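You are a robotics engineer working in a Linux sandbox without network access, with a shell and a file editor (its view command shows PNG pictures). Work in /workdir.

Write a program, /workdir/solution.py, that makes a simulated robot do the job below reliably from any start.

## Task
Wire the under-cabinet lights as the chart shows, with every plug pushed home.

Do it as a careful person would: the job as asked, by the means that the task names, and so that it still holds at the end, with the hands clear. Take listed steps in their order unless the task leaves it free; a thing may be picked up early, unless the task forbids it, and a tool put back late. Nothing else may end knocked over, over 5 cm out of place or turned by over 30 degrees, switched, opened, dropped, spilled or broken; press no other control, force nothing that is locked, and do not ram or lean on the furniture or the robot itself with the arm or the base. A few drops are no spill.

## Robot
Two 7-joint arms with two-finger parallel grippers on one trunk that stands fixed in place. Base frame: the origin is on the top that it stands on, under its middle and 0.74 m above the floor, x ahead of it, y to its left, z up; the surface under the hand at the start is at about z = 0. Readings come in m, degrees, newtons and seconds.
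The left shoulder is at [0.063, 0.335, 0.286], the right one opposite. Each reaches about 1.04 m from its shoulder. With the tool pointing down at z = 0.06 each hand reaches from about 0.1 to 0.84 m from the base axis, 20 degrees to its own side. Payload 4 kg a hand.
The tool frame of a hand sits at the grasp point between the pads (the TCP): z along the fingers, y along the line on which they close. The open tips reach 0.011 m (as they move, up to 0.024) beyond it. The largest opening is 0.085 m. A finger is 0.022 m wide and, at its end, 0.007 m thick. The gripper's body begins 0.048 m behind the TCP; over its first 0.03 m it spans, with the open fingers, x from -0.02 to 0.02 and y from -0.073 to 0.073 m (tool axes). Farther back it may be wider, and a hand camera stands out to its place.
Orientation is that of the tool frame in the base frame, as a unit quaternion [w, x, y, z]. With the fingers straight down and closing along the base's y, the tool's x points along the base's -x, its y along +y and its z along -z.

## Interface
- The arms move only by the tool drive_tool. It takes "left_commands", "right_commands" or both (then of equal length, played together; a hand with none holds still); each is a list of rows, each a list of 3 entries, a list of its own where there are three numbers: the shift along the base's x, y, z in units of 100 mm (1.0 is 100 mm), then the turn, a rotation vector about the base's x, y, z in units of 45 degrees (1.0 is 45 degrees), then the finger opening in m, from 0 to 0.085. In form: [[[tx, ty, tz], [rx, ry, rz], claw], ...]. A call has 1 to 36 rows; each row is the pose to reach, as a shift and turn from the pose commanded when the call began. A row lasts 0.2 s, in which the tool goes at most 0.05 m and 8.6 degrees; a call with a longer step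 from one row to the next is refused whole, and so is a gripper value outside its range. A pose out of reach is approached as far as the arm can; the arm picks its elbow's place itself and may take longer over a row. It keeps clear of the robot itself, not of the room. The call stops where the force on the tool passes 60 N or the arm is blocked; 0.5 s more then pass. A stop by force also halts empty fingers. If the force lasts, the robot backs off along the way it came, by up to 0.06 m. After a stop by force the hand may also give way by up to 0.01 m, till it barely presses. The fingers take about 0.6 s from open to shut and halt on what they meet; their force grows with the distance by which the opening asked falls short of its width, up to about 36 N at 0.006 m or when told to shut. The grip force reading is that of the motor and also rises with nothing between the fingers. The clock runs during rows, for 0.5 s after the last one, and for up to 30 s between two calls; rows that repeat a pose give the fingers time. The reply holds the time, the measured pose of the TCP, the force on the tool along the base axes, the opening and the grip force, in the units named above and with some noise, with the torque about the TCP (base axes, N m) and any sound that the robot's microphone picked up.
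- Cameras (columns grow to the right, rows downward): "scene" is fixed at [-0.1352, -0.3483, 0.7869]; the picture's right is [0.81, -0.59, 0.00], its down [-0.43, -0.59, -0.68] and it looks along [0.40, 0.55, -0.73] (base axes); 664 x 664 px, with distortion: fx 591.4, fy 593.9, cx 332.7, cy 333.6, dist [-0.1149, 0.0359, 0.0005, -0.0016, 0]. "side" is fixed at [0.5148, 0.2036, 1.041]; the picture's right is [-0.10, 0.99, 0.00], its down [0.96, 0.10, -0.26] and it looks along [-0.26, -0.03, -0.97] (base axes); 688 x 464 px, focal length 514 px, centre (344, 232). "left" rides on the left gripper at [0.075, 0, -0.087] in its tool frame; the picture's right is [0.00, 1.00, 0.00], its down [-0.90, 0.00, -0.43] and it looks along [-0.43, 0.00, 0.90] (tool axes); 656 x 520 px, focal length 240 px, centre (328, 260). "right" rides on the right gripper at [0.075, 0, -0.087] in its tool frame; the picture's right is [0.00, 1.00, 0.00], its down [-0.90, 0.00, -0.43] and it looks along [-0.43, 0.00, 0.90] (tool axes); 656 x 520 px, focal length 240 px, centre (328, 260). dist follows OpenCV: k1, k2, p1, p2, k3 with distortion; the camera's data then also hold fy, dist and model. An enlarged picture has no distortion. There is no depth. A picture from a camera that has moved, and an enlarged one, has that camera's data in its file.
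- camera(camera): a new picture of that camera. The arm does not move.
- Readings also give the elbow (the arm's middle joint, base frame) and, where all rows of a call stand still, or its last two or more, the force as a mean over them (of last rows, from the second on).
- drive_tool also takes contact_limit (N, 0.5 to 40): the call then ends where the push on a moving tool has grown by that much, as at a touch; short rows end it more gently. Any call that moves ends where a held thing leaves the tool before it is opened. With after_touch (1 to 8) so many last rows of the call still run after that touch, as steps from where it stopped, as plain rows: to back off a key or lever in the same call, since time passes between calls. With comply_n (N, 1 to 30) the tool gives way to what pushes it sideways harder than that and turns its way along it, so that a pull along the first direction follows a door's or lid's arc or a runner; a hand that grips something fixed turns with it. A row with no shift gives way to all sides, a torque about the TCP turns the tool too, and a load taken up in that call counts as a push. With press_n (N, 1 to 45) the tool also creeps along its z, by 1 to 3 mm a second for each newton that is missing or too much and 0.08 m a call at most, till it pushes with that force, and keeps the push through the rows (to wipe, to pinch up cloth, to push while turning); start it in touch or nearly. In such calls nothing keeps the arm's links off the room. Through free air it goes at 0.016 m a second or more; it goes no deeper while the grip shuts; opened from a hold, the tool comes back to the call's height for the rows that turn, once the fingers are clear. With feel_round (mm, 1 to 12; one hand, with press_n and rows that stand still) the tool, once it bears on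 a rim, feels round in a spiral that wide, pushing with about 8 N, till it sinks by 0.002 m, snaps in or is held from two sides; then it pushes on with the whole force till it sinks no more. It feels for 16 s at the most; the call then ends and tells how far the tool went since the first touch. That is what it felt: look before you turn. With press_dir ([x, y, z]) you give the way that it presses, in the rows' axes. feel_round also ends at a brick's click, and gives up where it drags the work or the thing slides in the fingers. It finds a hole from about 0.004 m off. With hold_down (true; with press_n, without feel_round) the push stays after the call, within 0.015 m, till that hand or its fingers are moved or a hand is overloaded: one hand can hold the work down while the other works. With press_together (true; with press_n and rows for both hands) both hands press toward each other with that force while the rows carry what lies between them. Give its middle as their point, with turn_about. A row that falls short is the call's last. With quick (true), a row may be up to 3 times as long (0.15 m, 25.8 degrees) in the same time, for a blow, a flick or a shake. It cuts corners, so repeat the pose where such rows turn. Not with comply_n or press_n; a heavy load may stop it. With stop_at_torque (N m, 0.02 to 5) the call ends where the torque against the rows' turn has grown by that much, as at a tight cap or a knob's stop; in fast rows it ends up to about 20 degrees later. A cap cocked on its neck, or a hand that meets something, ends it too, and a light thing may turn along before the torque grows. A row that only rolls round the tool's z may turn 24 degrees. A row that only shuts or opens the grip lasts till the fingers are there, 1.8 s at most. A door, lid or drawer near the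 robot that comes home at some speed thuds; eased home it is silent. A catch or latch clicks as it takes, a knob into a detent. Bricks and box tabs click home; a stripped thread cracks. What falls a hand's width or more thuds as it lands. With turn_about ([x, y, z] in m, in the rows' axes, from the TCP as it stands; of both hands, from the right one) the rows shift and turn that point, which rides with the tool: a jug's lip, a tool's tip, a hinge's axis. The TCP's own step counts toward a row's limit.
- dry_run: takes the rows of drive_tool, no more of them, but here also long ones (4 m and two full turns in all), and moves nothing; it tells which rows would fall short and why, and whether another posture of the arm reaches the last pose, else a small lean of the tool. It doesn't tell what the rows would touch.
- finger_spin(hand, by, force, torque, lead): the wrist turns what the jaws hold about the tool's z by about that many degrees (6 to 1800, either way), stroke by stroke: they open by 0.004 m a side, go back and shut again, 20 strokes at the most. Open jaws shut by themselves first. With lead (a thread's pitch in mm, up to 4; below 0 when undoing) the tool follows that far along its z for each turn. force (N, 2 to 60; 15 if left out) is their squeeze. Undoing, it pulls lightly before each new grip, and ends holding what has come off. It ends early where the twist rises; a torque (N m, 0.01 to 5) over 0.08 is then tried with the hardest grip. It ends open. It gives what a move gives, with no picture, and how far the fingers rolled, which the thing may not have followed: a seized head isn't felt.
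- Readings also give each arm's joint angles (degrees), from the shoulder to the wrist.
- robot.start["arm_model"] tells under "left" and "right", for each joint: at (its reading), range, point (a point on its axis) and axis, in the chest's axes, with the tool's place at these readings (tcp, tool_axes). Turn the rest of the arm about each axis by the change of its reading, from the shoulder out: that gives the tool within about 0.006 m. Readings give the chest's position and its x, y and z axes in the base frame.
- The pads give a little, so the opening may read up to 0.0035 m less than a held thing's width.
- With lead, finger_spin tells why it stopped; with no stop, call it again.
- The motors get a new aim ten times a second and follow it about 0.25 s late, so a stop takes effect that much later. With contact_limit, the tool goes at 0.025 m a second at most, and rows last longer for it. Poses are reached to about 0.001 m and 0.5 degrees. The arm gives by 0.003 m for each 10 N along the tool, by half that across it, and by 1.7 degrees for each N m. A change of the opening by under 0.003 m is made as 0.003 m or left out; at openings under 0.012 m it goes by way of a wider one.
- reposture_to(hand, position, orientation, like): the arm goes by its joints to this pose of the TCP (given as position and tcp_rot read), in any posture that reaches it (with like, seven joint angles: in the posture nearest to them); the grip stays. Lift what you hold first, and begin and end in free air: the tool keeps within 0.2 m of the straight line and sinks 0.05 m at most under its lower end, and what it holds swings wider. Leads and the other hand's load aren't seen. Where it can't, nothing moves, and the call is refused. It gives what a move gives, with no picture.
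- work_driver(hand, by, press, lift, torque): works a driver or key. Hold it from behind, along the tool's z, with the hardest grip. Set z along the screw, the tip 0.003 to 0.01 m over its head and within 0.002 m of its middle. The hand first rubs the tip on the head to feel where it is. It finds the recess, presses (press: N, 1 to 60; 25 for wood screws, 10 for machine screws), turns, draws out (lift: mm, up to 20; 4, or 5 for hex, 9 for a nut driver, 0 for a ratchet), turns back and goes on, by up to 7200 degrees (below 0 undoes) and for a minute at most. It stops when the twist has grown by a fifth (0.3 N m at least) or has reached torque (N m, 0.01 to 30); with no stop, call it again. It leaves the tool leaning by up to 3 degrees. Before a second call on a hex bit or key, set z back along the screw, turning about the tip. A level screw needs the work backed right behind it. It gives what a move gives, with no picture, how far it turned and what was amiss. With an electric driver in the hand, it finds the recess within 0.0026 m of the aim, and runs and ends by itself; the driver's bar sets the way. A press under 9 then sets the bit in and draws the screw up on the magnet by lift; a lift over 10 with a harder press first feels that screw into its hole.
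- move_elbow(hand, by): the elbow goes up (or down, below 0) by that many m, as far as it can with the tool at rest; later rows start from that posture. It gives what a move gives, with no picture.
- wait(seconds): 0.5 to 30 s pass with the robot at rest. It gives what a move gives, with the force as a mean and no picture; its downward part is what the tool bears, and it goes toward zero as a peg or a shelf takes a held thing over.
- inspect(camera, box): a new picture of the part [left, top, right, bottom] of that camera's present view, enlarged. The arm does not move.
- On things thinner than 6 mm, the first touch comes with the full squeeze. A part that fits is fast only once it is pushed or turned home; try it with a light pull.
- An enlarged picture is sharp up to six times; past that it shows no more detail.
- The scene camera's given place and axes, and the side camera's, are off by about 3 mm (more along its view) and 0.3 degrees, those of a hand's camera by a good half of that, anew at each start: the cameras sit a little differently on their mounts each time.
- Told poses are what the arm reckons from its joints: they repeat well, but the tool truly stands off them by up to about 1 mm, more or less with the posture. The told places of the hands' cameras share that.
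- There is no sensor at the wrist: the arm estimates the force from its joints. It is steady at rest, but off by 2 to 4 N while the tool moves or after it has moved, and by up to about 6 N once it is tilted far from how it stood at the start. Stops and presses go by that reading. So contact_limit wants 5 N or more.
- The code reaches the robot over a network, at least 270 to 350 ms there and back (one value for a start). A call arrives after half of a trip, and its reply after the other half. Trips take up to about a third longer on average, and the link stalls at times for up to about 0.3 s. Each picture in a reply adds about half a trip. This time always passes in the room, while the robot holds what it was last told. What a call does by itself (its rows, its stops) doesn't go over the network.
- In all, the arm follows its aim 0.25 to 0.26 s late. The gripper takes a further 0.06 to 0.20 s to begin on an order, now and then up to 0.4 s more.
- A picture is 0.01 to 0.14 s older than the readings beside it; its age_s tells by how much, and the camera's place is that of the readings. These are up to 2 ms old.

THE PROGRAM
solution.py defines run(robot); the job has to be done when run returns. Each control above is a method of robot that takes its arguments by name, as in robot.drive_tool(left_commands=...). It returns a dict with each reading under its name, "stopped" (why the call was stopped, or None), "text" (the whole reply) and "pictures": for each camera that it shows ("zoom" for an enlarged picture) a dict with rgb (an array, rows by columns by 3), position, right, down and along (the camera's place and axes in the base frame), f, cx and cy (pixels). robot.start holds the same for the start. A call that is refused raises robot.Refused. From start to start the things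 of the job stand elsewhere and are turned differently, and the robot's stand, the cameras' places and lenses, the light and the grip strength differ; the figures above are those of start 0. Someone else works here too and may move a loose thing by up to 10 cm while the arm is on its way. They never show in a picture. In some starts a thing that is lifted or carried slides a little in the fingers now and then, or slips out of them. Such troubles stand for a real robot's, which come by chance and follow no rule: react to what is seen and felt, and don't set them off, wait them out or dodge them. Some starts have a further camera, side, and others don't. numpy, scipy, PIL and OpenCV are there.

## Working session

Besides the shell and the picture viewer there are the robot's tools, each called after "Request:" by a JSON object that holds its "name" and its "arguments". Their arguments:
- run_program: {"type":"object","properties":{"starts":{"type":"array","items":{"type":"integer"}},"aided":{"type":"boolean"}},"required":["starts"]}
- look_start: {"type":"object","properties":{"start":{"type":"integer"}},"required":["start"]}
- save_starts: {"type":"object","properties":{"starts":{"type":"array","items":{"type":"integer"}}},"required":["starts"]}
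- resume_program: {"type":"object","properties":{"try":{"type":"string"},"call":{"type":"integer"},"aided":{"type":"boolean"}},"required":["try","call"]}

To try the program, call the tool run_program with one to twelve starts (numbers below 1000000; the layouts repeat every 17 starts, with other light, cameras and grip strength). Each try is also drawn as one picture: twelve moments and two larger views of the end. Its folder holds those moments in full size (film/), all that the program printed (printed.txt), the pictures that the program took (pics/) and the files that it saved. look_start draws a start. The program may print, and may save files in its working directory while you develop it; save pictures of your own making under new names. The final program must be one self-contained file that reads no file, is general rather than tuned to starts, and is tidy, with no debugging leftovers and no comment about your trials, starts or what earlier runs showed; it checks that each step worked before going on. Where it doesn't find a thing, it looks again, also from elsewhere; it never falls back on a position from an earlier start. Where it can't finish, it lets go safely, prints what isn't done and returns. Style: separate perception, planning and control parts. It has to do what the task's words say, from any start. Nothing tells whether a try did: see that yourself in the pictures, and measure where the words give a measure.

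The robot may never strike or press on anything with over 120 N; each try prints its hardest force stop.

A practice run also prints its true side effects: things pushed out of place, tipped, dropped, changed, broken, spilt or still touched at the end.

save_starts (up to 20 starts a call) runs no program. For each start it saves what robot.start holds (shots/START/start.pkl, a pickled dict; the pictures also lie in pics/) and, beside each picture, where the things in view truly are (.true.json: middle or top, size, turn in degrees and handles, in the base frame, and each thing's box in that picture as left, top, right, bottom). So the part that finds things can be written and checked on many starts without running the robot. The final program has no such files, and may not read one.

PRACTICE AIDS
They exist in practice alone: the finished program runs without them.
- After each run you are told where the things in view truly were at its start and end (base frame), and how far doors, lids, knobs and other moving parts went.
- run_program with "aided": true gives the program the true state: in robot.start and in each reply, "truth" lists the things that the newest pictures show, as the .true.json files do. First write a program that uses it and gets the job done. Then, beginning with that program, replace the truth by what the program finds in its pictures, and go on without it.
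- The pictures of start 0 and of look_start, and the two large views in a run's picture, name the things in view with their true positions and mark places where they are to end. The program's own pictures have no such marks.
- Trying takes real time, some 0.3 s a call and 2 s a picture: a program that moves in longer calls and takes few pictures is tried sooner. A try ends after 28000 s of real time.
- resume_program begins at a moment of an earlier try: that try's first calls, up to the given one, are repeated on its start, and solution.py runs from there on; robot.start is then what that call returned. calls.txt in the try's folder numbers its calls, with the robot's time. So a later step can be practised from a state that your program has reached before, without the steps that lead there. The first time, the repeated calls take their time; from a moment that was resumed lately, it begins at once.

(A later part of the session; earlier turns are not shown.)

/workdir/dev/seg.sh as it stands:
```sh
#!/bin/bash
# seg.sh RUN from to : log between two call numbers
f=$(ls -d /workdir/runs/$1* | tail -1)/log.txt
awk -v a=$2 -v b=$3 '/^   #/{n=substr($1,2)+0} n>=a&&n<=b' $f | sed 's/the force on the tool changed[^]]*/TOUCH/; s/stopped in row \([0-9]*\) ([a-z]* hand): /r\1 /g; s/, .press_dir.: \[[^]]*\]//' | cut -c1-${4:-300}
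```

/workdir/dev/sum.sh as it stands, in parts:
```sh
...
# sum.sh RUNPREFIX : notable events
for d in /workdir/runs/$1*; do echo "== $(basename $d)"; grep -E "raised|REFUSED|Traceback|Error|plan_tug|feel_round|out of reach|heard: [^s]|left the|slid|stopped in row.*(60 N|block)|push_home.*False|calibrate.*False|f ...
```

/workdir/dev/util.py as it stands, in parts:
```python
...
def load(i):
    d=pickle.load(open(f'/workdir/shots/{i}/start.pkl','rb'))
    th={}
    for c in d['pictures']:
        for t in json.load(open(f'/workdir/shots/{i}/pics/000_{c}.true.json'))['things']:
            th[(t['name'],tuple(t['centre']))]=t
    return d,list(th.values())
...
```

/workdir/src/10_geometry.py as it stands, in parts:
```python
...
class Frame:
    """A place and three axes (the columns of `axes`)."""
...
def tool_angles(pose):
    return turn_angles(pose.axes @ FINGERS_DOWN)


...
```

```bash
cd /workdir; grep -nE "^survey|^plan_t|^plan_relay|raised|SABOT|is_empty|push_home|straighten|NOTE|pop" runs/015_start2046/log.txt | grep -v "plan_transfer.*none" | cut -c1-210 | sed -n 14,120p
```

```text
113:plan_transfer [0.1s] right b[0.362 0.089]h-18 -> CONTROLLER IN pitch 0 roll 0 seat 0 cost 0.0 sure 42
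132:push_home [0.0s] True
136:survey [4.3s] y=0.09 b[0.338 0.101]h31>None c26 | b[0.377 0.126]h38>CONTROLLER IN c26 | w[ 0.36  -0.175]h36>5 c149 | w[ 0.352 -0.401]h6>None c67 | w[ 0.34  -0.302]h-26>6 c148 | w[ 0.327 -0.129]h35>2 c149 | 
138:is_touched [0.0s] NOTE b[0.377 0.126]h38
140:plan_tug [0.4s] b[0.377 0.126]h38 right at [0.2956 0.0691 0.0018] h230 pitch 0 open 0.016 shift [-0.0849 -0.0849  0.    ] cost 2.4
154:survey [3.5s] y=0.09 b[0.289 0.044]h38>CONTROLLER IN c116 | w[ 0.36  -0.175]h36>4 c58 | w[ 0.339 -0.303]h-25>3 c56 | w[ 0.383 -0.255]h-30>2 c56 | w[ 0.328 -0.132]h28>1 c58 | w[ 0.352 -0.404]h-1>None c236
157:plan_transfer [0.1s] right b[0.289 0.044]h38 -> DIMMER OUT pitch 0 roll 0 seat 0 cost 0.3 sure 116
167:fit_held_plug [0.2s] match 0.77 0.85 moved [-2.7295  0.4562  2.9556] [-0.3 -0.  -8.9] err [-3.0573  0.604   3.6363] dh -0.4 NOTE slid
169:plug_in raised Setback('the plug has slid too deep into the fingers')
174:is_empty [0.1s] NOTE DIMMER OUT True
178:survey [3.7s] y=0.09 b[0.29  0.045]h41>CONTROLLER IN c150 | w[ 0.34  -0.302]h-26>6 c135 | w[ 0.361 -0.176]h35>5 c141 | w[ 0.363 -0.456]h10>None c49 | w[ 0.352 -0.401]h9>None c49 | w[ 0.328 -0.129]h35>2 c141
181:plan_transfer [0.1s] right b[0.29  0.045]h41 -> DIMMER OUT pitch 0 roll 0 seat 0 cost 0.3 sure 150
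201:push_home [0.0s] True
205:survey [2.4s] y=-0.01 w[ 0.363 -0.455]h10>4 c98 | w[ 0.383 -0.254]h-30>5 c149 | w[ 0.361 -0.175]h37>3 c116 | w[ 0.312 -0.099]h57>2 c116 | w[ 0.352 -0.4  ]h10>0 c98 | w[ 0.34  -0.302]h-25>1 c149
209:plan_transfer [0.1s] left w[ 0.361 -0.175]h37 -> CONTROLLER 3 pitch 0 roll 0 seat 0 cost 1.0 sure 116
230:push_home [0.0s] True
234:survey [2.3s] y=-0.01 w[ 0.383 -0.253]h-30>2 c144 | w[ 0.364 -0.453]h10>4 c147 | w[ 0.341 -0.3  ]h-26>0 c144 | w[ 0.313 -0.098]h53>CONTROLLER 3 c151 | w[ 0.353 -0.397]h12>1 c147
236:is_touched [0.0s] NOTE w[ 0.313 -0.098]h53
238:plan_tug [0.3s] w[ 0.313 -0.098]h53 left at [ 0.2884 -0.1309  0.0018] h25 pitch 0 open 0.016 shift [-0.0869  0.0233  0.    ] cost 1.2
252:survey [2.2s] y=-0.01 w[ 0.237 -0.08 ]h56>CONTROLLER 3 c119 | w[ 0.364 -0.453]h9>4 c147 | w[ 0.341 -0.3  ]h-26>3 c145 | w[ 0.384 -0.254]h-30>2 c145 | w[ 0.352 -0.399]h11>1 c147
255:plan_transfer [0.1s] left w[ 0.237 -0.08 ]h56 -> SINK pitch 0 roll 0 seat 0 cost 0.0 sure 119
274:push_home [0.0s] True
278:survey [2.0s] y=-0.13 w[ 0.341 -0.3  ]h-25>1 c147 | w[ 0.384 -0.253]h-29>0 c147 | w[ 0.353 -0.397]h11>3 c146 | w[ 0.364 -0.453]h9>2 c146
283:plan_transfer [0.2s] left w[ 0.384 -0.253]h-29 -> CONTROLLER 1 pitch 0 roll 0 seat 0 cost 0.0 sure 147
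303:push_home [0.0s] True
307:survey [2.0s] y=-0.13 w[ 0.364 -0.452]h9>2 c146 | w[ 0.343 -0.297]h-41>CONTROLLER 1 c150 | w[ 0.353 -0.397]h11>0 c146
310:plan_transfer [0.1s] left w[ 0.343 -0.297]h-41 -> RANGE pitch 8 roll 0 seat -10 cost 0.6 sure 150
330:push_home [0.0s] True
334:survey [1.8s] y=-0.20 w[ 0.364 -0.452]h10>1 c146 | w[ 0.352 -0.397]h10>0 c146
339:plan_transfer [0.1s] right w[ 0.364 -0.452]h10 -> PANTRY pitch 0 roll 0 seat 10 cost 1.7 sure 146
361:push_home [0.0s] True
367:survey [1.7s] y=-0.20 w[ 0.352 -0.398]h5>PANTRY c149
370:plan_transfer [0.0s] right w[ 0.352 -0.398]h5 -> CONTROLLER 2 pitch -8 roll 0 seat -10 cost 2.1 sure 149
390:push_home [0.0s] True
395:SABOTAGE DIMMER IN True
399:   #271 t637.5 r 2  [0.4021 0.1429 0.054 ] [ 0.7  0.5 -0.7] F [0.5, 0.2, 0.4] w 0.012 j7 105.2 ['heard: pop']
410:SABOTAGE RANGE True
414:   #285 t669.5 l 2  [ 0.3963 -0.2972  0.0511] [-0.  -9.8  7.3] F [0.9, -1.5, -0.1] w 0.012 j7 109.6 ['heard: pop']
425:SABOTAGE CONTROLLER 2 True
430:   #300 t702.3 r 2  [ 0.4009 -0.155   0.0512] [  0.2 -10.1  -9. ] F [1.7, -0.1, 1.5] w 0.012 j7 125.0 ['heard: pop']
439:seated_gap [0.0s] white [ 0.4311 -0.2996  0.032 ] 7.7 match 0.88 NOTE
444:is_empty [0.1s] NOTE RANGE False
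449:push_again raised Setback('the plug is not in its socket')
455:seated_gap [0.0s] white [ 0.4313 -0.1587  0.032 ] None match 0.00 NOTE
460:is_empty [0.0s] NOTE CONTROLLER 2 True
467:seated_gap [0.0s] black [0.4314 0.1398 0.032 ] 7.8 match 0.94 NOTE
471:is_empty [0.1s] NOTE DIMMER IN True
475:survey [3.1s] y=0.26 b[0.415 0.14 ]h-6>DRIVER OUT c117 | w[ 0.408 -0.299]h-35>None c30 | w[ 0.391 -0.159]h52>None c30
479:plan_relay [0.0s] NOTE none
480:plan_tug [0.3s] b[0.415 0.14 ]h-6 left at [0.3758 0.1398 0.0018] h20 pitch 0 open 0.016 shift [-0.0676 -0.0181  0.    ] cost 1.2
494:survey [3.2s] y=0.26 b[0.35  0.127]h-11>DRIVER OUT c117 | w[ 0.391 -0.16 ]h52>None c59 | w[ 0.408 -0.3  ]h-43>None c59
497:plan_transfer [0.1s] left b[0.35  0.127]h-11 -> DIMMER IN pitch 0 roll 0 seat 0 cost 0.3 sure 117
517:push_home [0.0s] True
521:survey [1.9s] y=-0.20 w[ 0.393 -0.153]h42>None c5 | w[ 0.41  -0.297]h-26>None c95
524:plan_step [0.0s] NOTE no step; 0 options
530:survey [2.3s] y=-0.36 w[ 0.392 -0.152]h42>PANTRY c25 | w[ 0.407 -0.296]h-27>None c127
534:plan_relay [0.0s] NOTE none
535:plan_tug [0.4s] w[ 0.392 -0.152]h42 right at [ 0.2964 -0.2045  0.0018] h220 pitch 20 open 0.016 shift [ 0.0388 -0.1449  0.    ] cost 3.8
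551:survey [2.4s] y=-0.36 w[ 0.409 -0.297]h-26>None c46 | w[ 0.393 -0.27 ]h45>PANTRY c29
554:plan_tug [0.4s] w[ 0.393 -0.27 ]h45 right at [ 0.3064 -0.3118  0.0018] h200 pitch 20 open 0.016 shift [-0.06   -0.1039  0.    ] cost 3.2
570:survey [2.4s] y=-0.36 w[ 0.316 -0.398]h-78>None c19 | w[ 0.322 -0.352]h47>PANTRY c19 | w[ 0.408 -0.411]h4>None c19
572:is_touched [0.0s] NOTE w[ 0.322 -0.352]h47
574:plan_tug [0.4s] w[ 0.322 -0.352]h47 right at [ 0.2841 -0.3868  0.0018] h203 pitch 20 open 0.016 shift [-0.045  -0.0779  0.    ] cost 2.8
590:survey [2.3s] y=-0.36 w[ 0.316 -0.398]h-82>None c223 | w[ 0.281 -0.434]h38>PANTRY c29
593:plan_transfer [0.1s] right w[ 0.281 -0.434]h38 -> CONTROLLER 2 pitch -15 roll 0 seat -10 cost 4.3 sure 29
613:push_home [0.0s] True
617:seated_gap [0.1s] white [ 0.4311 -0.2995  0.032 ] None match 0.00 NOTE
622:is_empty [0.2s] NOTE RANGE True
640:survey [1.7s] y=-0.13 w[ 0.323 -0.388]h-82>CONTROLLER 1 c118
642:is_touched [0.0s] NOTE w[ 0.323 -0.388]h-82
644:plan_tug [0.4s] w[ 0.323 -0.388]h-82 left at [ 0.3167 -0.3482  0.0018] h123 pitch -20 open 0.016 shift [-0.12  0.    0.  ] cost 1.8
656:rest_pose [0.0s] NOTE rest
659:rest_pose [0.0s] NOTE rest
662:rest_pose [0.0s] NOTE rest
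665:rest_pose [0.0s] NOTE rest
667:travel raised Setback('the left hand found no way to [ 0.29 -0.21  0.3 ]')
668:survey raised Setback('the left hand found no way to [ 0.29 -0.21  0.3 ]')
670:rest_pose [0.0s] NOTE rest
673:rest_pose [0.0s] NOTE rest
676:rest_pose [0.0s] NOTE rest
679:rest_pose [0.0s] NOTE rest
681:travel raised Setback('the left hand found no way to [ 0.29 -0.37  0.3 ]')
682:survey raised Setback('the left hand found no way to [ 0.29 -0.37  0.3 ]')
684:rest_pose [0.0s] NOTE rest
687:rest_pose [0.0s] NOTE rest
690:rest_pose [0.0s] NOTE rest
693:rest_pose [0.0s] NOTE rest
695:travel raised Setback('the left hand found no way to [ 0.29 -0.05  0.3 ]')
696:survey raised Setback('the left hand found no way to [ 0.29 -0.05  0.3 ]')
702:survey [2.3s] y=-0.49 w[ 0.205 -0.387]h-82>CONTROLLER 1 c110
705:plan_transfer [0.0s] left w[ 0.205 -0.387]h-82 -> RANGE pitch 15 roll 0 seat 0 cost 3.4 sure 110
709:rest_pose [0.0s] NOTE rest
712:rest_pose [0.0s] NOTE rest
715:rest_pose [0.0s] NOTE rest
718:rest_pose [0.0s] NOTE rest
720:travel raised Setback('the left hand found no way to [ 0.2  -0.37  0.09]')
721:take raised Setback('the left hand found no way to [ 0.2  -0.37  0.09]')
727:survey [2.3s] y=-0.49 w[ 0.205 -0.387]h-82>CONTROLLER 1 c143
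730:plan_transfer [0.0s] left w[ 0.205 -0.387]h-82 -> RANGE pitch 15 roll 0 seat 0 cost 3.3 sure 143
734:rest_pose [0.0s] NOTE rest
737:rest_pose [0.0s] NOTE rest
740:rest_pose [0.0s] NOTE rest
743:rest_pose [0.0s] NOTE rest
745:travel raised Setback('the left hand found no way to [ 0.2  -0.37  0.09]')
746:take raised Setback('the left hand found no way to [ 0.2  -0.37  0.09]')
752:survey [2.3s] y=-0.49 w[ 0.205 -0.386]h-82>CONTROLLER 1 c142
754:plan_tug [0.3s] w[ 0.205 -0.386]h-82 left at [ 0.2016 -0.3294  0.0018] h78 pitch 0 open 0.016 shift [-0.025   0.0433  0.    ] cost 2.8
```

```bash
cd /workdir; sed -n 644,668p runs/015_start2046/log.txt | sed 's/the force on the tool changed[^]]*/TOUCH/; s/stopped in row \([0-9]*\) ([a-z]* hand): /r\1 /g; s/, .press_dir.: \[[^]]*\]//' | cut -c1-400; cat > dev/joints.py <<'E'
"""joints.py RUN from to : joint angles after each move"""
import pickle,glob,sys
c=pickle.load(open(sorted(glob.glob('/workdir/runs/%s*'%sys.argv[1]))[-1]+'/rec.pkl','rb'))
for i in range(int(sys.argv[2]),int(sys.argv[3])+1):
    n,kw,r=c[i]
    if isinstance(r,dict) and 'left_position' in r and not r.get('pictures'):
        s=kw.get('hand') or ('left' if 'left_commands' in kw else 'right')
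        print(i,n[:5],s[0],r[s+'_position'],r[s+'_joint angles'],r[s+'_elbow'],r[s+'_force'],r[s+'_ft_torque'])
E
n=$(sed -n 645,660p runs/015_start2046/log.txt | grep -o "#[0-9]*" | tr -d '#'); python3 dev/joints.py 015_start2046 $(echo $n | cut -d' ' -f1) $(echo $n | awk '{print $NF}'); python3 dev/joints.py 015_start3019 236 246
```

```text
plan_tug [0.4s] w[ 0.323 -0.388]h-82 left at [ 0.3167 -0.3482  0.0018] h123 pitch -20 open 0.016 shift [-0.12  0.    0.  ] cost 1.8
   #442 t1041.3 l 20  [ 0.301  -0.323   0.0837] [122.6   0.1 -20. ] F [-0.4, -0.2, 1.4] w 0.0852 j7 -12.7 
   #443 pic100 inspect {'camera': 'left', 'box': [262, 199, 393, 303]}
   #444 t1043.8 l 5  [ 0.3082 -0.3374  0.0417] [123.1   0.2 -20. ] F [-0.1, -0.1, 0.6] w 0.016 j7 -13.2 
   #445 t1045.3 l 3  [ 0.3099 -0.3391  0.0305] [122.6  -0.3 -19.8] F [0.0, -0.7, 0.2] w 0.0156 j7 -13.0 
   #446 t1046.9 l 1 {'contact_limit': 6} [ 0.3099 -0.3397  0.0261] [122.6  -0.3 -19.8] F [-0.4, -1.1, 0.6] w 0.016 j7 -13.0 ["r1 TOUCH]
   #447 t1048.2 l 2  [ 0.3099 -0.3397  0.0271] [122.5  -0.4 -19.9] F [-0.6, -1.0, 0.1] w 0.016 j7 -13.0 
   #448 t1049.8 l 3  [ 0.3099 -0.3398  0.0271] [122.5  -0.4 -19.9] F [-0.6, -1.0, 0.1] w 0.0023 j7 -13.0 
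   #449 t1058.7 l 5 {'contact_limit': 12} [ 0.1896 -0.3392  0.0323] [122.5  -0.3 -19.9] F [-0.6, -0.3, 0.1] w 0.0023 j7 -59.5 
   #450 t1060.4 l 3  [ 0.1898 -0.3391  0.0325] [122.5  -0.4 -19.9] F [-0.5, -0.3, 0.1] w 0.0192 j7 -59.5 
   #451 t1061.5 l 4  [ 0.1897 -0.3387  0.0348] [122.5  -0.4 -19.9] F [-0.5, -0.3, -1.1] w 0.0192 j7 -59.3 ["left hand out of reach, approached as far as the arm can: row 1 (row 1: the arm would meet the robot's body; short by 0.012 m and 0.0 degrees)"]
   #452 t1066.4 l 21  [ 0.1927 -0.3377  0.0993] [122.9  -0.  -19.8] F [2.4, -0.3, -1.3] w 0.0848 j7 -61.4 ['left hand out of reach, approached as far as the arm can: row 3 (row 3: the arm would meet the other arm; short by 0.012 m and 7.0 degrees)']
rest_pose [0.0s] NOTE rest
   #453 t1067.4 l 7  [ 0.1924 -0.3377  0.1001] [123.    0.2 -19.7] F [-1.0, -0.6, 0.2] w 0.0848 j7 -61.5 ['r1 the arm was blocked (arm near the other arm); the commanded pose is now the measured one']
   #454 t1068.5 l 19  [ 0.1925 -0.3374  0.1002] [122.1   0.1 -19.6] F [0.4, -1.3, -1.3] w 0.0848 j7 -60.7 ["left hand out of reach, approached as far as the arm can: row 1 (row 1: the arm would meet the robot's body; short by 0.011 m and 6.0 degrees)"]
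rest_pose [0.0s] NOTE rest
   #455 t1069.5 l 7  [ 0.1924 -0.3375  0.1001] [122.    0.2 -19.6] F [0.9, -1.4, -1.7] w 0.0848 j7 -60.7 ["left hand out of reach, approached as far as the arm can: row 1 (row 1: the arm would meet the robot's body; short by 0.036 m and 3.0 degrees)"]
   #456 t1070.7 l 19  [ 0.1924 -0.3376  0.1002] [122.1   0.2 -19.4] F [1.0, -1.8, -1.7] w 0.0848 j7 -60.7 ["left hand out of reach, approached as far as the arm can: row 1 (row 1: the arm would meet the robot's body; short by 0.012 m and 7.0 degrees)"]
rest_pose [0.0s] NOTE rest
   #457 t1071.8 l 7  [ 0.1923 -0.3376  0.1002] [122.1   0.2 -19.4] F [1.1, -1.9, -1.7] w 0.0848 j7 -60.7 ["left hand out of reach, approached as far as the arm can: row 1 (row 1: the arm would meet the robot's body; short by 0.036 m and 3.0 degrees)"]
   #458 t1072.9 l 19  [ 0.1923 -0.3377  0.1003] [122.1   0.2 -19.4] F [1.0, -2.0, -1.7] w 0.0848 j7 -60.7 ["left hand out of reach, approached as far as the arm can: row 1 (row 1: the arm would meet the robot's body; short by 0.012 m and 7.0 degrees)"]
rest_pose [0.0s] NOTE rest
   #459 t1073.9 l 7  [ 0.1923 -0.3377  0.1004] [122.1   0.2 -19.4] F [1.0, -2.7, -1.5] w 0.0848 j7 -60.7 ["left hand out of reach, approached as far as the arm can: row 1 (row 1: the arm would meet the robot's body; short by 0.036 m and 3.0 degrees)"]
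travel raised Setback('the left hand found no way to [ 0.29 -0.21  0.3 ]')
survey raised Setback('the left hand found no way to [ 0.29 -0.21  0.3 ]')
442 drive l [0.301, -0.323, 0.0837] [75.8, 51.7, 8.1, 71.8, -2.6, 37.4, -12.7] [0.1461, 0.0111, 0.546] [-0.4, -0.2, 1.4] [0.17, 0.05, 0.22]
444 drive l [0.3082, -0.3374, 0.0417] [75.4, 57.0, 8.0, 68.7, -2.8, 35.2, -13.2] [0.154, -0.011, 0.514] [-0.1, -0.1, 0.6] [0.01, 0.09, 0.11]
445 drive l [0.3099, -0.3391, 0.0305] [75.4, 58.3, 8.0, 68.0, -2.5, 34.8, -13.0] [0.156, -0.0161, 0.506] [0.0, -0.7, 0.2] [0.08, 0.1, 0.15]
446 drive l [0.3099, -0.3397, 0.0261] [75.4, 58.8, 7.9, 67.9, -2.5, 34.5, -13.0] [0.156, -0.017, 0.503] [-0.4, -1.1, 0.6] [0.13, 0.04, 0.17]
447 drive l [0.3099, -0.3397, 0.0271] [75.4, 58.7, 7.9, 67.9, -2.5, 34.5, -13.0] [0.156, -0.0171, 0.5041] [-0.6, -1.0, 0.1] [0.15, 0.03, 0.14]
448 drive l [0.3099, -0.3398, 0.0271] [75.4, 58.7, 7.9, 67.9, -2.5, 34.5, -13.0] [0.156, -0.0171, 0.5041] [-0.6, -1.0, 0.1] [0.15, 0.02, 0.14]
449 drive l [0.1896, -0.3392, 0.0323] [69.3, 58.7, -27.2, 74.3, 50.5, 41.6, -59.5] [0.1918, -0.003, 0.507] [-0.6, -0.3, 0.1] [-0.08, 0.04, 0.37]
450 drive l [0.1898, -0.3391, 0.0325] [69.3, 58.7, -27.2, 74.3, 50.5, 41.7, -59.5] [0.1918, -0.003, 0.507] [-0.5, -0.3, 0.1] [-0.09, 0.07, 0.37]
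451 drive l [0.1897, -0.3387, 0.0348] [69.3, 58.5, -27.3, 74.3, 50.4, 41.9, -59.3] [0.192, -0.0018, 0.5081] [-0.5, -0.3, -1.1] [-0.12, -0.02, 0.25]
452 drive l [0.1927, -0.3377, 0.0993] [57.5, 94.8, -117.3, 71.8, 123.1, 105.5, -61.4] [0.298, -0.0159, 0.257] [2.4, -0.3, -1.3] [-0.09, 0.13, 0.01]
453 drive l [0.1924, -0.3377, 0.1001] [57.5, 94.6, -117.2, 71.5, 122.8, 105.4, -61.5] [0.2981, -0.0162, 0.2582] [-1.0, -0.6, 0.2] [-0.08, 0.03, 0.08]
454 drive l [0.1925, -0.3374, 0.1002] [57.2, 94.5, -117.2, 71.8, 122.4, 105.2, -60.7] [0.2998, -0.015, 0.2579] [0.4, -1.3, -1.3] [0.01, 0.03, 0.14]
455 drive l [0.1924, -0.3375, 0.1001] [57.2, 94.6, -117.2, 71.8, 122.4, 105.2, -60.7] [0.2998, -0.015, 0.2579] [0.9, -1.4, -1.7] [0.01, 0.05, 0.15]
236 drive r [0.9014, 0.0444, 0.0486] [25.0, 78.3, 15.9, 30.2, -36.4, 31.8, -85.2] [0.436, -0.1608, 0.3691] [-2.5, -1.5, -1.2] [0.19, -0.41, -0.15]
237 drive r [0.9024, 0.0456, 0.0495] [25.1, 78.7, 16.6, 28.9, -36.3, 32.8, -86.9] [0.436, -0.1599, 0.366] [-1.7, -0.6, -1.5] [0.04, -0.44, -0.22]
238 drive r [0.9017, 0.0516, 0.0484] [25.7, 79.5, 17.7, 27.2, -35.8, 33.9, -88.7] [0.4359, -0.1561, 0.3607] [-2.2, -1.3, -0.8] [0.26, -0.38, 0.05]
239 drive r [0.9018, 0.0538, 0.049] [25.9, 80.4, 19.1, 24.5, -34.9, 36.1, -91.1] [0.4359, -0.154, 0.354] [-11.3, -13.8, 1.3] [0.24, -0.29, 0.3]
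240 drive r [0.9035, 0.0567, 0.0464] [26.4, 81.8, 21.3, 21.5, -33.7, 37.7, -94.6] [0.4359, -0.1499, 0.3439] [-18.8, -22.7, 4.7] [-0.24, -0.31, -0.05]
241 drive r [0.9037, 0.057, 0.0459] [26.5, 81.8, 21.3, 21.7, -33.8, 37.3, -94.6] [0.4361, -0.149, 0.344] [-15.0, -24.2, 1.5] [0.09, -0.25, 0.04]
242 drive r [0.9055, 0.0606, 0.0435] [26.6, 83.5, 23.1, 17.6, -32.6, 39.6, -97.9] [0.4369, -0.148, 0.3311] [-20.3, -30.3, 3.4] [-0.23, -0.34, -0.16]
243 drive r [0.9069, 0.0644, 0.042] [25.8, 85.9, 24.1, 11.5, -31.8, 43.1, -100.9] [0.4399, -0.152, 0.3131] [-21.2, -32.2, 5.9] [-0.37, -0.15, -0.25]
244 drive r [0.907, 0.0646, 0.0421] [25.3, 87.5, 25.3, 7.1, -30.9, 45.9, -103.5] [0.443, -0.1549, 0.302] [-23.3, -37.4, 6.8] [-0.23, -0.28, -0.29]
245 drive r [0.9071, 0.0648, 0.0419] [24.7, 89.1, 26.2, 2.8, -30.2, 48.3, -105.7] [0.4451, -0.1601, 0.2901] [-21.1, -41.1, 8.6] [-0.21, -0.16, -0.17]
246 drive r [0.9071, 0.0646, 0.0415] [25.6, 87.3, 25.4, 7.7, -30.5, 45.6, -104.0] [0.4419, -0.154, 0.3031] [0.6, -0.9, -2.6] [0.36, -0.39, -0.03]
```

```bash
cd /workdir; cat > dev/x_push.py <<'E'

np.set_printoptions(precision=4, suppress=True, linewidth=200)
MODE = "@MODE@"
def run(robot):
    S = {'r': robot.start}
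    def pose():
        q = S['r']['right_tcp_rot']; return Frame(np.array(S['r']['right_position']), Rotation.from_quat([*q[1:], q[0]]).as_matrix())
    def F(): return np.array(S['r']['right_force'])
    def drive(rows, **o):
        S['r'] = r = robot.drive_tool(right_commands=[[(np.array(s) / 0.1).tolist(), (np.array(t) / 45).tolist(), 0.0] for s, t in rows], **o)
        extra = [l[:130] for l in r['text'].split('\n') if not l.startswith(("left_", "right_", "chest", "time", "stops so far", "left joints", "right joints"))]
        print({k: v for k, v in o.items() if k != 'press_dir'}, pose().origin, tool_angles(pose()).round(1), F(), r['right_ft_torque'], extra or '')
        return 'snap' in r['text']
    way, Z = np.array([0., 1, 0]), np.zeros(3)
    bias = F()
    drive([(way * 0.014, Z)], contact_limit=7)
    drive([(Z, Z)] * 10, press_n=14, press_dir=way.tolist())
    if MODE == 'comply':
        for f in (14, 24, 24, 32):
            try:
                if drive([(Z, Z)] * 10, press_n=f, press_dir=way.tolist(), comply_n=3): break
            except robot.Refused as e:
                print('refused', e); break
    else:
        for f in (14, 14, 20, 20, 24, 24, 24, 28, 28, 32, 32):
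            side = (F() - bias) * [1, 0, 1]
            if drive([(side * 0.0001 * min(1, k / 2), Z) for k in range(1, 7)], press_n=f, press_dir=way.tolist()): break
E
mk(){ cat src/00_head.py src/10_geometry.py > solution.py; sed "s/@MODE@/$1/" dev/x_push.py >> solution.py; }; mk comply; sed -n 236,240p runs/015_start3019/calls.txt | cut -c1-150
```

```text
236 531.1 s drive_tool
237 532.3 s drive_tool
238 533.8 s drive_tool
239 536.6 s drive_tool
240 540.0 s drive_tool
```

Request:
{"name": "resume_program", "arguments": {"try": "015_start3019", "call": 237, "aided": true}}

```text
start 3019: the program ran to its end; ended at 542 s after 4 calls; force stops 0; side effects: white link b is still touched; picture: runs/016_start3019/film.png
truly, at the start (base frame, m): black link lead middle [0.35, -0.152, 0.002]; black plug middle [0.283, -0.063, 0.006], turned 23.0 degrees; black plug middle [0.334, -0.041, 0.006], turned 23.0 degrees; black link lead middle [0.533, -0.125, 0.003]; black plug middle [0.443, -0.057, 0.006], turned 44.0 degrees; black plug middle [0.488, -0.023, 0.006], turned 34.0 degrees; white link lead middle [0.533, -0.114, 0.004]; white plug middle [0.552, -0.004, 0.006], turned -28.0 degrees; white plug middle [0.604, -0.027, 0.006], turned -25.0 degrees; white link lead middle [0.656, -0.189, 0.002]; white plug middle [0.635, -0.079, 0.006], turned -3.0 degrees; white plug middle [0.691, -0.083, 0.006], turned -3.0 degrees; white link lead middle [0.836, -0.198, 0.002]; white plug middle [0.864, -0.09, 0.006], turned -30.0 degrees; white plug middle [0.913, -0.117, 0.006], turned -30.0 degrees; wiring chart middle [0.572, 0.329, 0.133], turned -1.0 degrees
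truly, at the end (base frame, m): black link lead middle [0.324, -0.034, 0.013]; black plug middle [0.28, 0.074, 0.031], turned 0.0 degrees; black plug middle [0.361, 0.074, 0.031], turned 0.0 degrees; black link lead middle [0.489, -0.032, 0.012]; black plug middle [0.399, 0.073, 0.031], turned 0.0 degrees; black plug middle [0.583, 0.074, 0.031], turned -1.0 degrees; white link lead middle [0.607, -0.037, 0.012]; white plug middle [0.495, 0.073, 0.031], turned 2.0 degrees; white plug middle [0.697, 0.073, 0.031], turned -2.0 degrees; white link lead middle [0.719, -0.032, 0.014]; white plug middle [0.621, 0.074, 0.031], turned 0.0 degrees; white plug middle [0.8, 0.074, 0.031], turned -1.0 degrees; white link lead middle [0.783, -0.026, 0.016]; white plug middle [0.659, 0.074, 0.031], turned 1.0 degrees; white plug middle [0.915, 0.074, 0.031], turned 0.0 degrees; wiring chart middle [0.572, 0.329, 0.133], turned -1.0 degrees
{'contact_limit': 7} [0.9014 0.052  0.0488] [ 90.4 -38.3  20.8] [-1.7 -1.4 -1. ] [0.26, -0.31, 0.09] ["stopped in row 1 (right hand): the force on the tool changed by as much as was asked; the commanded pose now lies on the row's lin"]
{'press_n': 14} [0.9019 0.0543 0.0486] [ 90.9 -38.1  20.1] [-15.3 -14.    3.5] [0.09, -0.26, 0.15] 
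{'press_n': 14, 'comply_n': 3} [0.9001 0.0551 0.0488] [ 88.8 -39.5  19.7] [ -5.4 -10.2  -0.2] [-0.13, -0.5, -0.35] 
{'press_n': 24, 'comply_n': 3} [0.9011 0.0593 0.0484] [ 89.2 -38.1  20.8] [ -6.  -22.3  -0.6] [0.01, -0.58, -0.21] ['heard: snap']
```

```bash
cd /workdir; dev/seg.sh 012_start1710 84 99 200; sed -e 's/right/left/g; s/"left_", "left_"/"left_", "right_"/; s/"left joints", "left joints"/"left joints", "right joints"/' dev/x_push.py > dev/x_push_l.py;  cat src/00_head.py src/10_geometry.py > solution.py; sed "s/@MODE@/comply/; s/(14, 24, 24, 32)/(24, 24, 32, 32)/" dev/x_push_l.py >> solution.py
```

```text
   #84 pic24 inspect {'camera': 'left', 'box': [253, 198, 400, 315]}
finger_room [0.0s] b[ 0.48  -0.005]h126 0.002 err [ 1.2282 -0.9537  0.0623] dh 0.2
   #85 t170.5 l 6  [ 0.4816 -0.0072  0.0457] [126.    0.1   0.5] F [-1.7, 0.8, 2.9] w 0.0187 j7 10.9 
   #86 t172.3 l 2 {'contact_limit': 9} [ 0.4811 -0.0068  0.026 ] [126.5  -0.2  -0.2] F [0.9, 0.3, 2.4] w 0.0187 j7 10.1 
   #87 t174.2 l 3  [ 0.4811 -0.0068  0.0262] [126.5  -0.2  -0.2] F [1.1, 0.4, 2.5] w 0.0121 j7 10.1 
   #88 t182.8 l 9 {'contact_limit': 12} [0.5837 0.0073 0.0523] [90.3  0.3 -0.2] F [-0.5, -0.3, 1.2] w 0.0121 j7 49.5 
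   #89 pic25 inspect {'camera': 'left', 'box': [217, 242, 436, 416]}
sight_sockets [0.0s] ['CONTROLLER IN'] of ['CONTROLLER IN'] miss [0.0978 0.1308]
fit_held_plug [0.0s] match 0.81 0.89 moved [ 0.5305 -0.3262 -0.0685] [ 0.1 -0.1 -0.4] err [ 1.538  -0.8994  0.1676] dh 0.4
   #90 t185.0 l 4  [0.5831 0.0525 0.052 ] [89.8  0.1  0.2] F [1.1, -0.6, 0.3] w 0.0121 j7 52.3 
   #91 t186.2 l 2  [0.5837 0.054  0.0518] [89.8  0.1  0.1] F [0.9, -0.8, 0.8] w 0.0121 j7 52.4 
   #92 t187.9 l 1 {'contact_limit': 7} [0.5829 0.0612 0.0513] [89.8  0.1 -0.2] F [0.1, -2.1, 0.3] w 0.0121 j7 53.0 ["r1 TOUCH]
   #93 t190.8 l 10 {'press_n': 14} [0.5828 0.0631 0.0522] [89.4 -0.4 -1.5] F [3.5, -14.6, -2.9] w 0.0121 j7 54.1 
enter [0.0s] True at [-4.34    0.0807 -0.2466]
   #94 t193.7 l 10 {'press_n': 24} [0.5824 0.0643 0.0522] [88.9 -0.6 -2.3] F [5.2, -24.1, -6.0] w 0.0121 j7 54.9 
   #95 t196.5 l 10 {'press_n': 34} [0.5823 0.0653 0.0523] [88.6 -0.8 -3.1] F [6.7, -33.9, -7.1] w 0.0121 j7 55.6 
   #96 t199.3 l 10 {'press_n': 45} [0.5822 0.0714 0.0542] [88.3 -1.1 -3.6] F [4.4, -43.5, -7.3] w 0.0121 j7 56.5 
   #97 t202.2 l 10 {'press_n': 45} [0.5822 0.0715 0.0543] [88.3 -1.2 -3.9] F [3.3, -45.0, -7.2] w 0.0121 j7 56.5 
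   #98 t204.2 l 6 {'press_n': 3} [0.5828 0.0706 0.0534] [89.7 -0.2 -0.4] F [-1.1, -2.9, 3.9] w 0.0121 j7 53.7 
   #99 t205.9 l 3  [0.5842 0.0713 0.0531] [89.8 -0.3 -0.5] F [0.7, -2.5, 2.2] w 0.0187 j7 53.7 
```

Request:
{"name": "resume_program", "arguments": {"try": "012_start1710", "call": 91, "aided": true}}

```text
start 1710: the program ran to its end; ended at 200 s after 5 calls; force stops 0; side effects: black link b is still touched; picture: runs/017_start1710/film.png
truly, at the start (base frame, m): black link lead middle [0.35, -0.152, 0.002]; black plug middle [0.283, -0.063, 0.006], turned 23.0 degrees; black plug middle [0.334, -0.041, 0.006], turned 23.0 degrees; black link lead middle [0.533, -0.125, 0.003]; black plug middle [0.443, -0.057, 0.006], turned 44.0 degrees; black plug middle [0.488, -0.023, 0.006], turned 34.0 degrees; white link lead middle [0.533, -0.114, 0.004]; white plug middle [0.552, -0.004, 0.006], turned -28.0 degrees; white plug middle [0.604, -0.027, 0.006], turned -25.0 degrees; white link lead middle [0.656, -0.189, 0.002]; white plug middle [0.635, -0.079, 0.006], turned -3.0 degrees; white plug middle [0.691, -0.083, 0.006], turned -3.0 degrees; white link lead middle [0.836, -0.198, 0.002]; white plug middle [0.864, -0.09, 0.006], turned -30.0 degrees; white plug middle [0.913, -0.117, 0.006], turned -30.0 degrees; wiring chart middle [0.572, 0.329, 0.133], turned -1.0 degrees
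truly, at the end (base frame, m): black link lead middle [0.323, -0.034, 0.013]; black plug middle [0.28, 0.073, 0.031], turned -1.0 degrees; black plug middle [0.361, 0.074, 0.031], turned 0.0 degrees; black link lead middle [0.485, -0.033, 0.013]; black plug middle [0.399, 0.073, 0.031], turned 0.0 degrees; black plug middle [0.583, 0.073, 0.032], turned -1.0 degrees; white link lead middle [0.496, -0.087, 0.003]; white plug middle [0.557, -0.005, 0.006], turned -49.0 degrees; white plug middle [0.6, -0.032, 0.006], turned -50.0 degrees; white link lead middle [0.656, -0.189, 0.002]; white plug middle [0.635, -0.079, 0.006], turned -3.0 degrees; white plug middle [0.691, -0.083, 0.006], turned -3.0 degrees; white link lead middle [0.836, -0.198, 0.002]; white plug middle [0.864, -0.09, 0.006], turned -30.0 degrees; white plug middle [0.913, -0.117, 0.006], turned -30.0 degrees; wiring chart middle [0.572, 0.329, 0.133], turned -1.0 degrees
{'contact_limit': 7} [0.5831 0.0611 0.0515] [89.8  0.1 -0.2] [ 0.1 -2.1  0.3] [0.34, -0.2, -0.03] ["stopped in row 1 (left hand): the force on the tool changed by as much as was asked; the commanded pose now lies on the row's line"]
{'press_n': 14} [0.5827 0.0632 0.0522] [89.4 -0.4 -1.5] [  3.5 -14.6  -2.9] [-0.24, -0.06, 0.02] 
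{'press_n': 24, 'comply_n': 3} [0.5825 0.065  0.0522] [88.9 -0.4 -2.2] [  1.3 -23.7  -0.5] [-0.27, -0.13, 0.04] 
{'press_n': 24, 'comply_n': 3} [0.5825 0.0651 0.0522] [88.9 -0.4 -2.2] [  1.4 -23.9  -0.6] [-0.28, -0.12, 0.04] 
{'press_n': 32, 'comply_n': 3} [0.5828 0.0691 0.0523] [89.  -0.8 -2.5] [  1.1 -31.9  -2. ] [-0.28, -0.27, 0.13] ['heard: snap']
```

```bash
cd /workdir; cat > dev/t_body.py <<'E'
import pickle,glob,sys,numpy as np
from scipy.spatial.transform import Rotation as R
np.set_printoptions(precision=3,suppress=True,linewidth=200)
for d in sorted(sum((glob.glob('/workdir/runs/%s*'%p) for p in sys.argv[1:]),[])):
    try: c=pickle.load(open(d+'/rec.pkl','rb'))
    except Exception: continue
    out=[]
    for s,sy in (('left',0.335),('right',-0.335)):
        v=[]
        for i,(n,kw,r) in enumerate(c):
            if isinstance(r,dict) and s+'_commands' in kw:
                q=r[s+'_tcp_rot']; z=R.from_quat([*q[1:],q[0]]).as_matrix()[:,2]; p=np.array(r[s+'_position']); w=(p-0.142*z)[:2]; sh=np.array([0.063,sy])
                t=np.clip(-sh@(w-sh)/((w-sh)@(w-sh)),0,1); a=np.linalg.norm(sh+t*(w-sh)); b=np.linalg.norm(w-[0.063,-sy]); own=np.linalg.norm(w-sh)
                v.append((a,b,own,'robot\'s body' in r['text'] or 'other arm' in r['text']))
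        v=np.array(v); ok=v[v[:,3]==0]; out.append(f"{s[0]} {ok[:,:3].min(axis=0)} bad {int(v[:,3].sum())} {v[v[:,3]>0][:1,:3]}")
    print(d.split('/')[-1],' | '.join(out))
E
python3 dev/t_body.py 00[6-9] 01
```

```text
006_start0 l [0.288 0.491 0.242] bad 0 [] | r [0.253 0.407 0.269] bad 0 []
006_start8 l [0.234 0.363 0.269] bad 0 [] | r [0.313 0.557 0.247] bad 0 []
006_start9 l [0.277 0.465 0.267] bad 0 [] | r [0.31  0.614 0.266] bad 0 []
007_start0 l [0.289 0.493 0.261] bad 0 [] | r [0.177 0.239 0.228] bad 0 []
008_start0 l [0.182 0.251 0.26 ] bad 0 [] | r [0.177 0.238 0.228] bad 0 []
009_start13 l [0.186 0.258 0.249] bad 0 [] | r [0.182 0.248 0.268] bad 0 []
009_start3 l [0.177 0.238 0.268] bad 0 [] | r [0.182 0.248 0.267] bad 0 []
009_start8 l [0.184 0.252 0.268] bad 0 [] | r [0.198 0.284 0.254] bad 0 []
009_start9 l [0.193 0.3   0.267] bad 0 [] | r [0.274 0.469 0.266] bad 0 []
010_start10 l [0.341 0.678 0.267] bad 0 [] | r [0.314 0.613 0.415] bad 0 []
010_start2 l [0.237 0.386 0.444] bad 0 [] | r [0.341 0.902 0.265] bad 0 []
010_start25 l [0.244 0.387 0.51 ] bad 0 [] | r [0.341 0.904 0.269] bad 0 []
010_start31 l [0.305 0.536 0.27 ] bad 0 [] | r [0.341 0.904 0.269] bad 0 []
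010_start33 l [0.243 0.396 0.444] bad 0 [] | r [0.341 0.904 0.266] bad 0 []
010_start6 l [0.246 0.391 0.51 ] bad 0 [] | r [0.341 0.899 0.266] bad 0 []
012_start1701 l [0.177 0.249 0.269] bad 0 [] | r [0.185 0.253 0.163] bad 0 []
012_start1704 l [0.163 0.208 0.234] bad 0 [] | r [0.165 0.216 0.148] bad 0 []
012_start1710 l [0.217 0.347 0.267] bad 0 [] | r [0.262 0.44  0.267] bad 0 []
012_start1711 l [0.21  0.344 0.267] bad 0 [] | r [0.261 0.44  0.267] bad 0 []
014_start1710 l [0.217 0.347 0.267] bad 0 [] | r [0.261 0.438 0.267] bad 0 []
014_start2042 l [0.225 0.348 0.269] bad 0 [] | r [0.27  0.455 0.253] bad 0 []
014_start2045 l [0.153 0.249 0.268] bad 0 [] | r [0.183 0.25  0.17 ] bad 0 []
014_start2046 l [0.182 0.246 0.269] bad 0 [] | r [0.168 0.267 0.248] bad 0 []
014_start2047 l [0.179 0.245 0.203] bad 0 [] | r [0.145 0.2   0.196] bad 0 []
014_start2052 l [0.147 0.172 0.269] bad 0 [] | r [0.184 0.252 0.165] bad 0 []
014_start2054 l [0.199 0.286 0.245] bad 0 [] | r [0.175 0.235 0.228] bad 0 []
014_start2055 l [0.205 0.297 0.248] bad 0 [] | r [0.183 0.249 0.24 ] bad 0 []
015_start2042 l [0.125 0.207 0.251] bad 0 [] | r [0.161 0.207 0.254] bad 0 []
015_start2046 l [0.114 0.106 0.245] bad 170 [[0.114 0.106 0.641]] | r [0.137 0.153 0.238] bad 1 [[0.137 0.152 0.634]]
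015_start3019 l [0.217 0.347 0.34 ] bad 0 [] | r [0.268 0.458 0.32 ] bad 0 []
```

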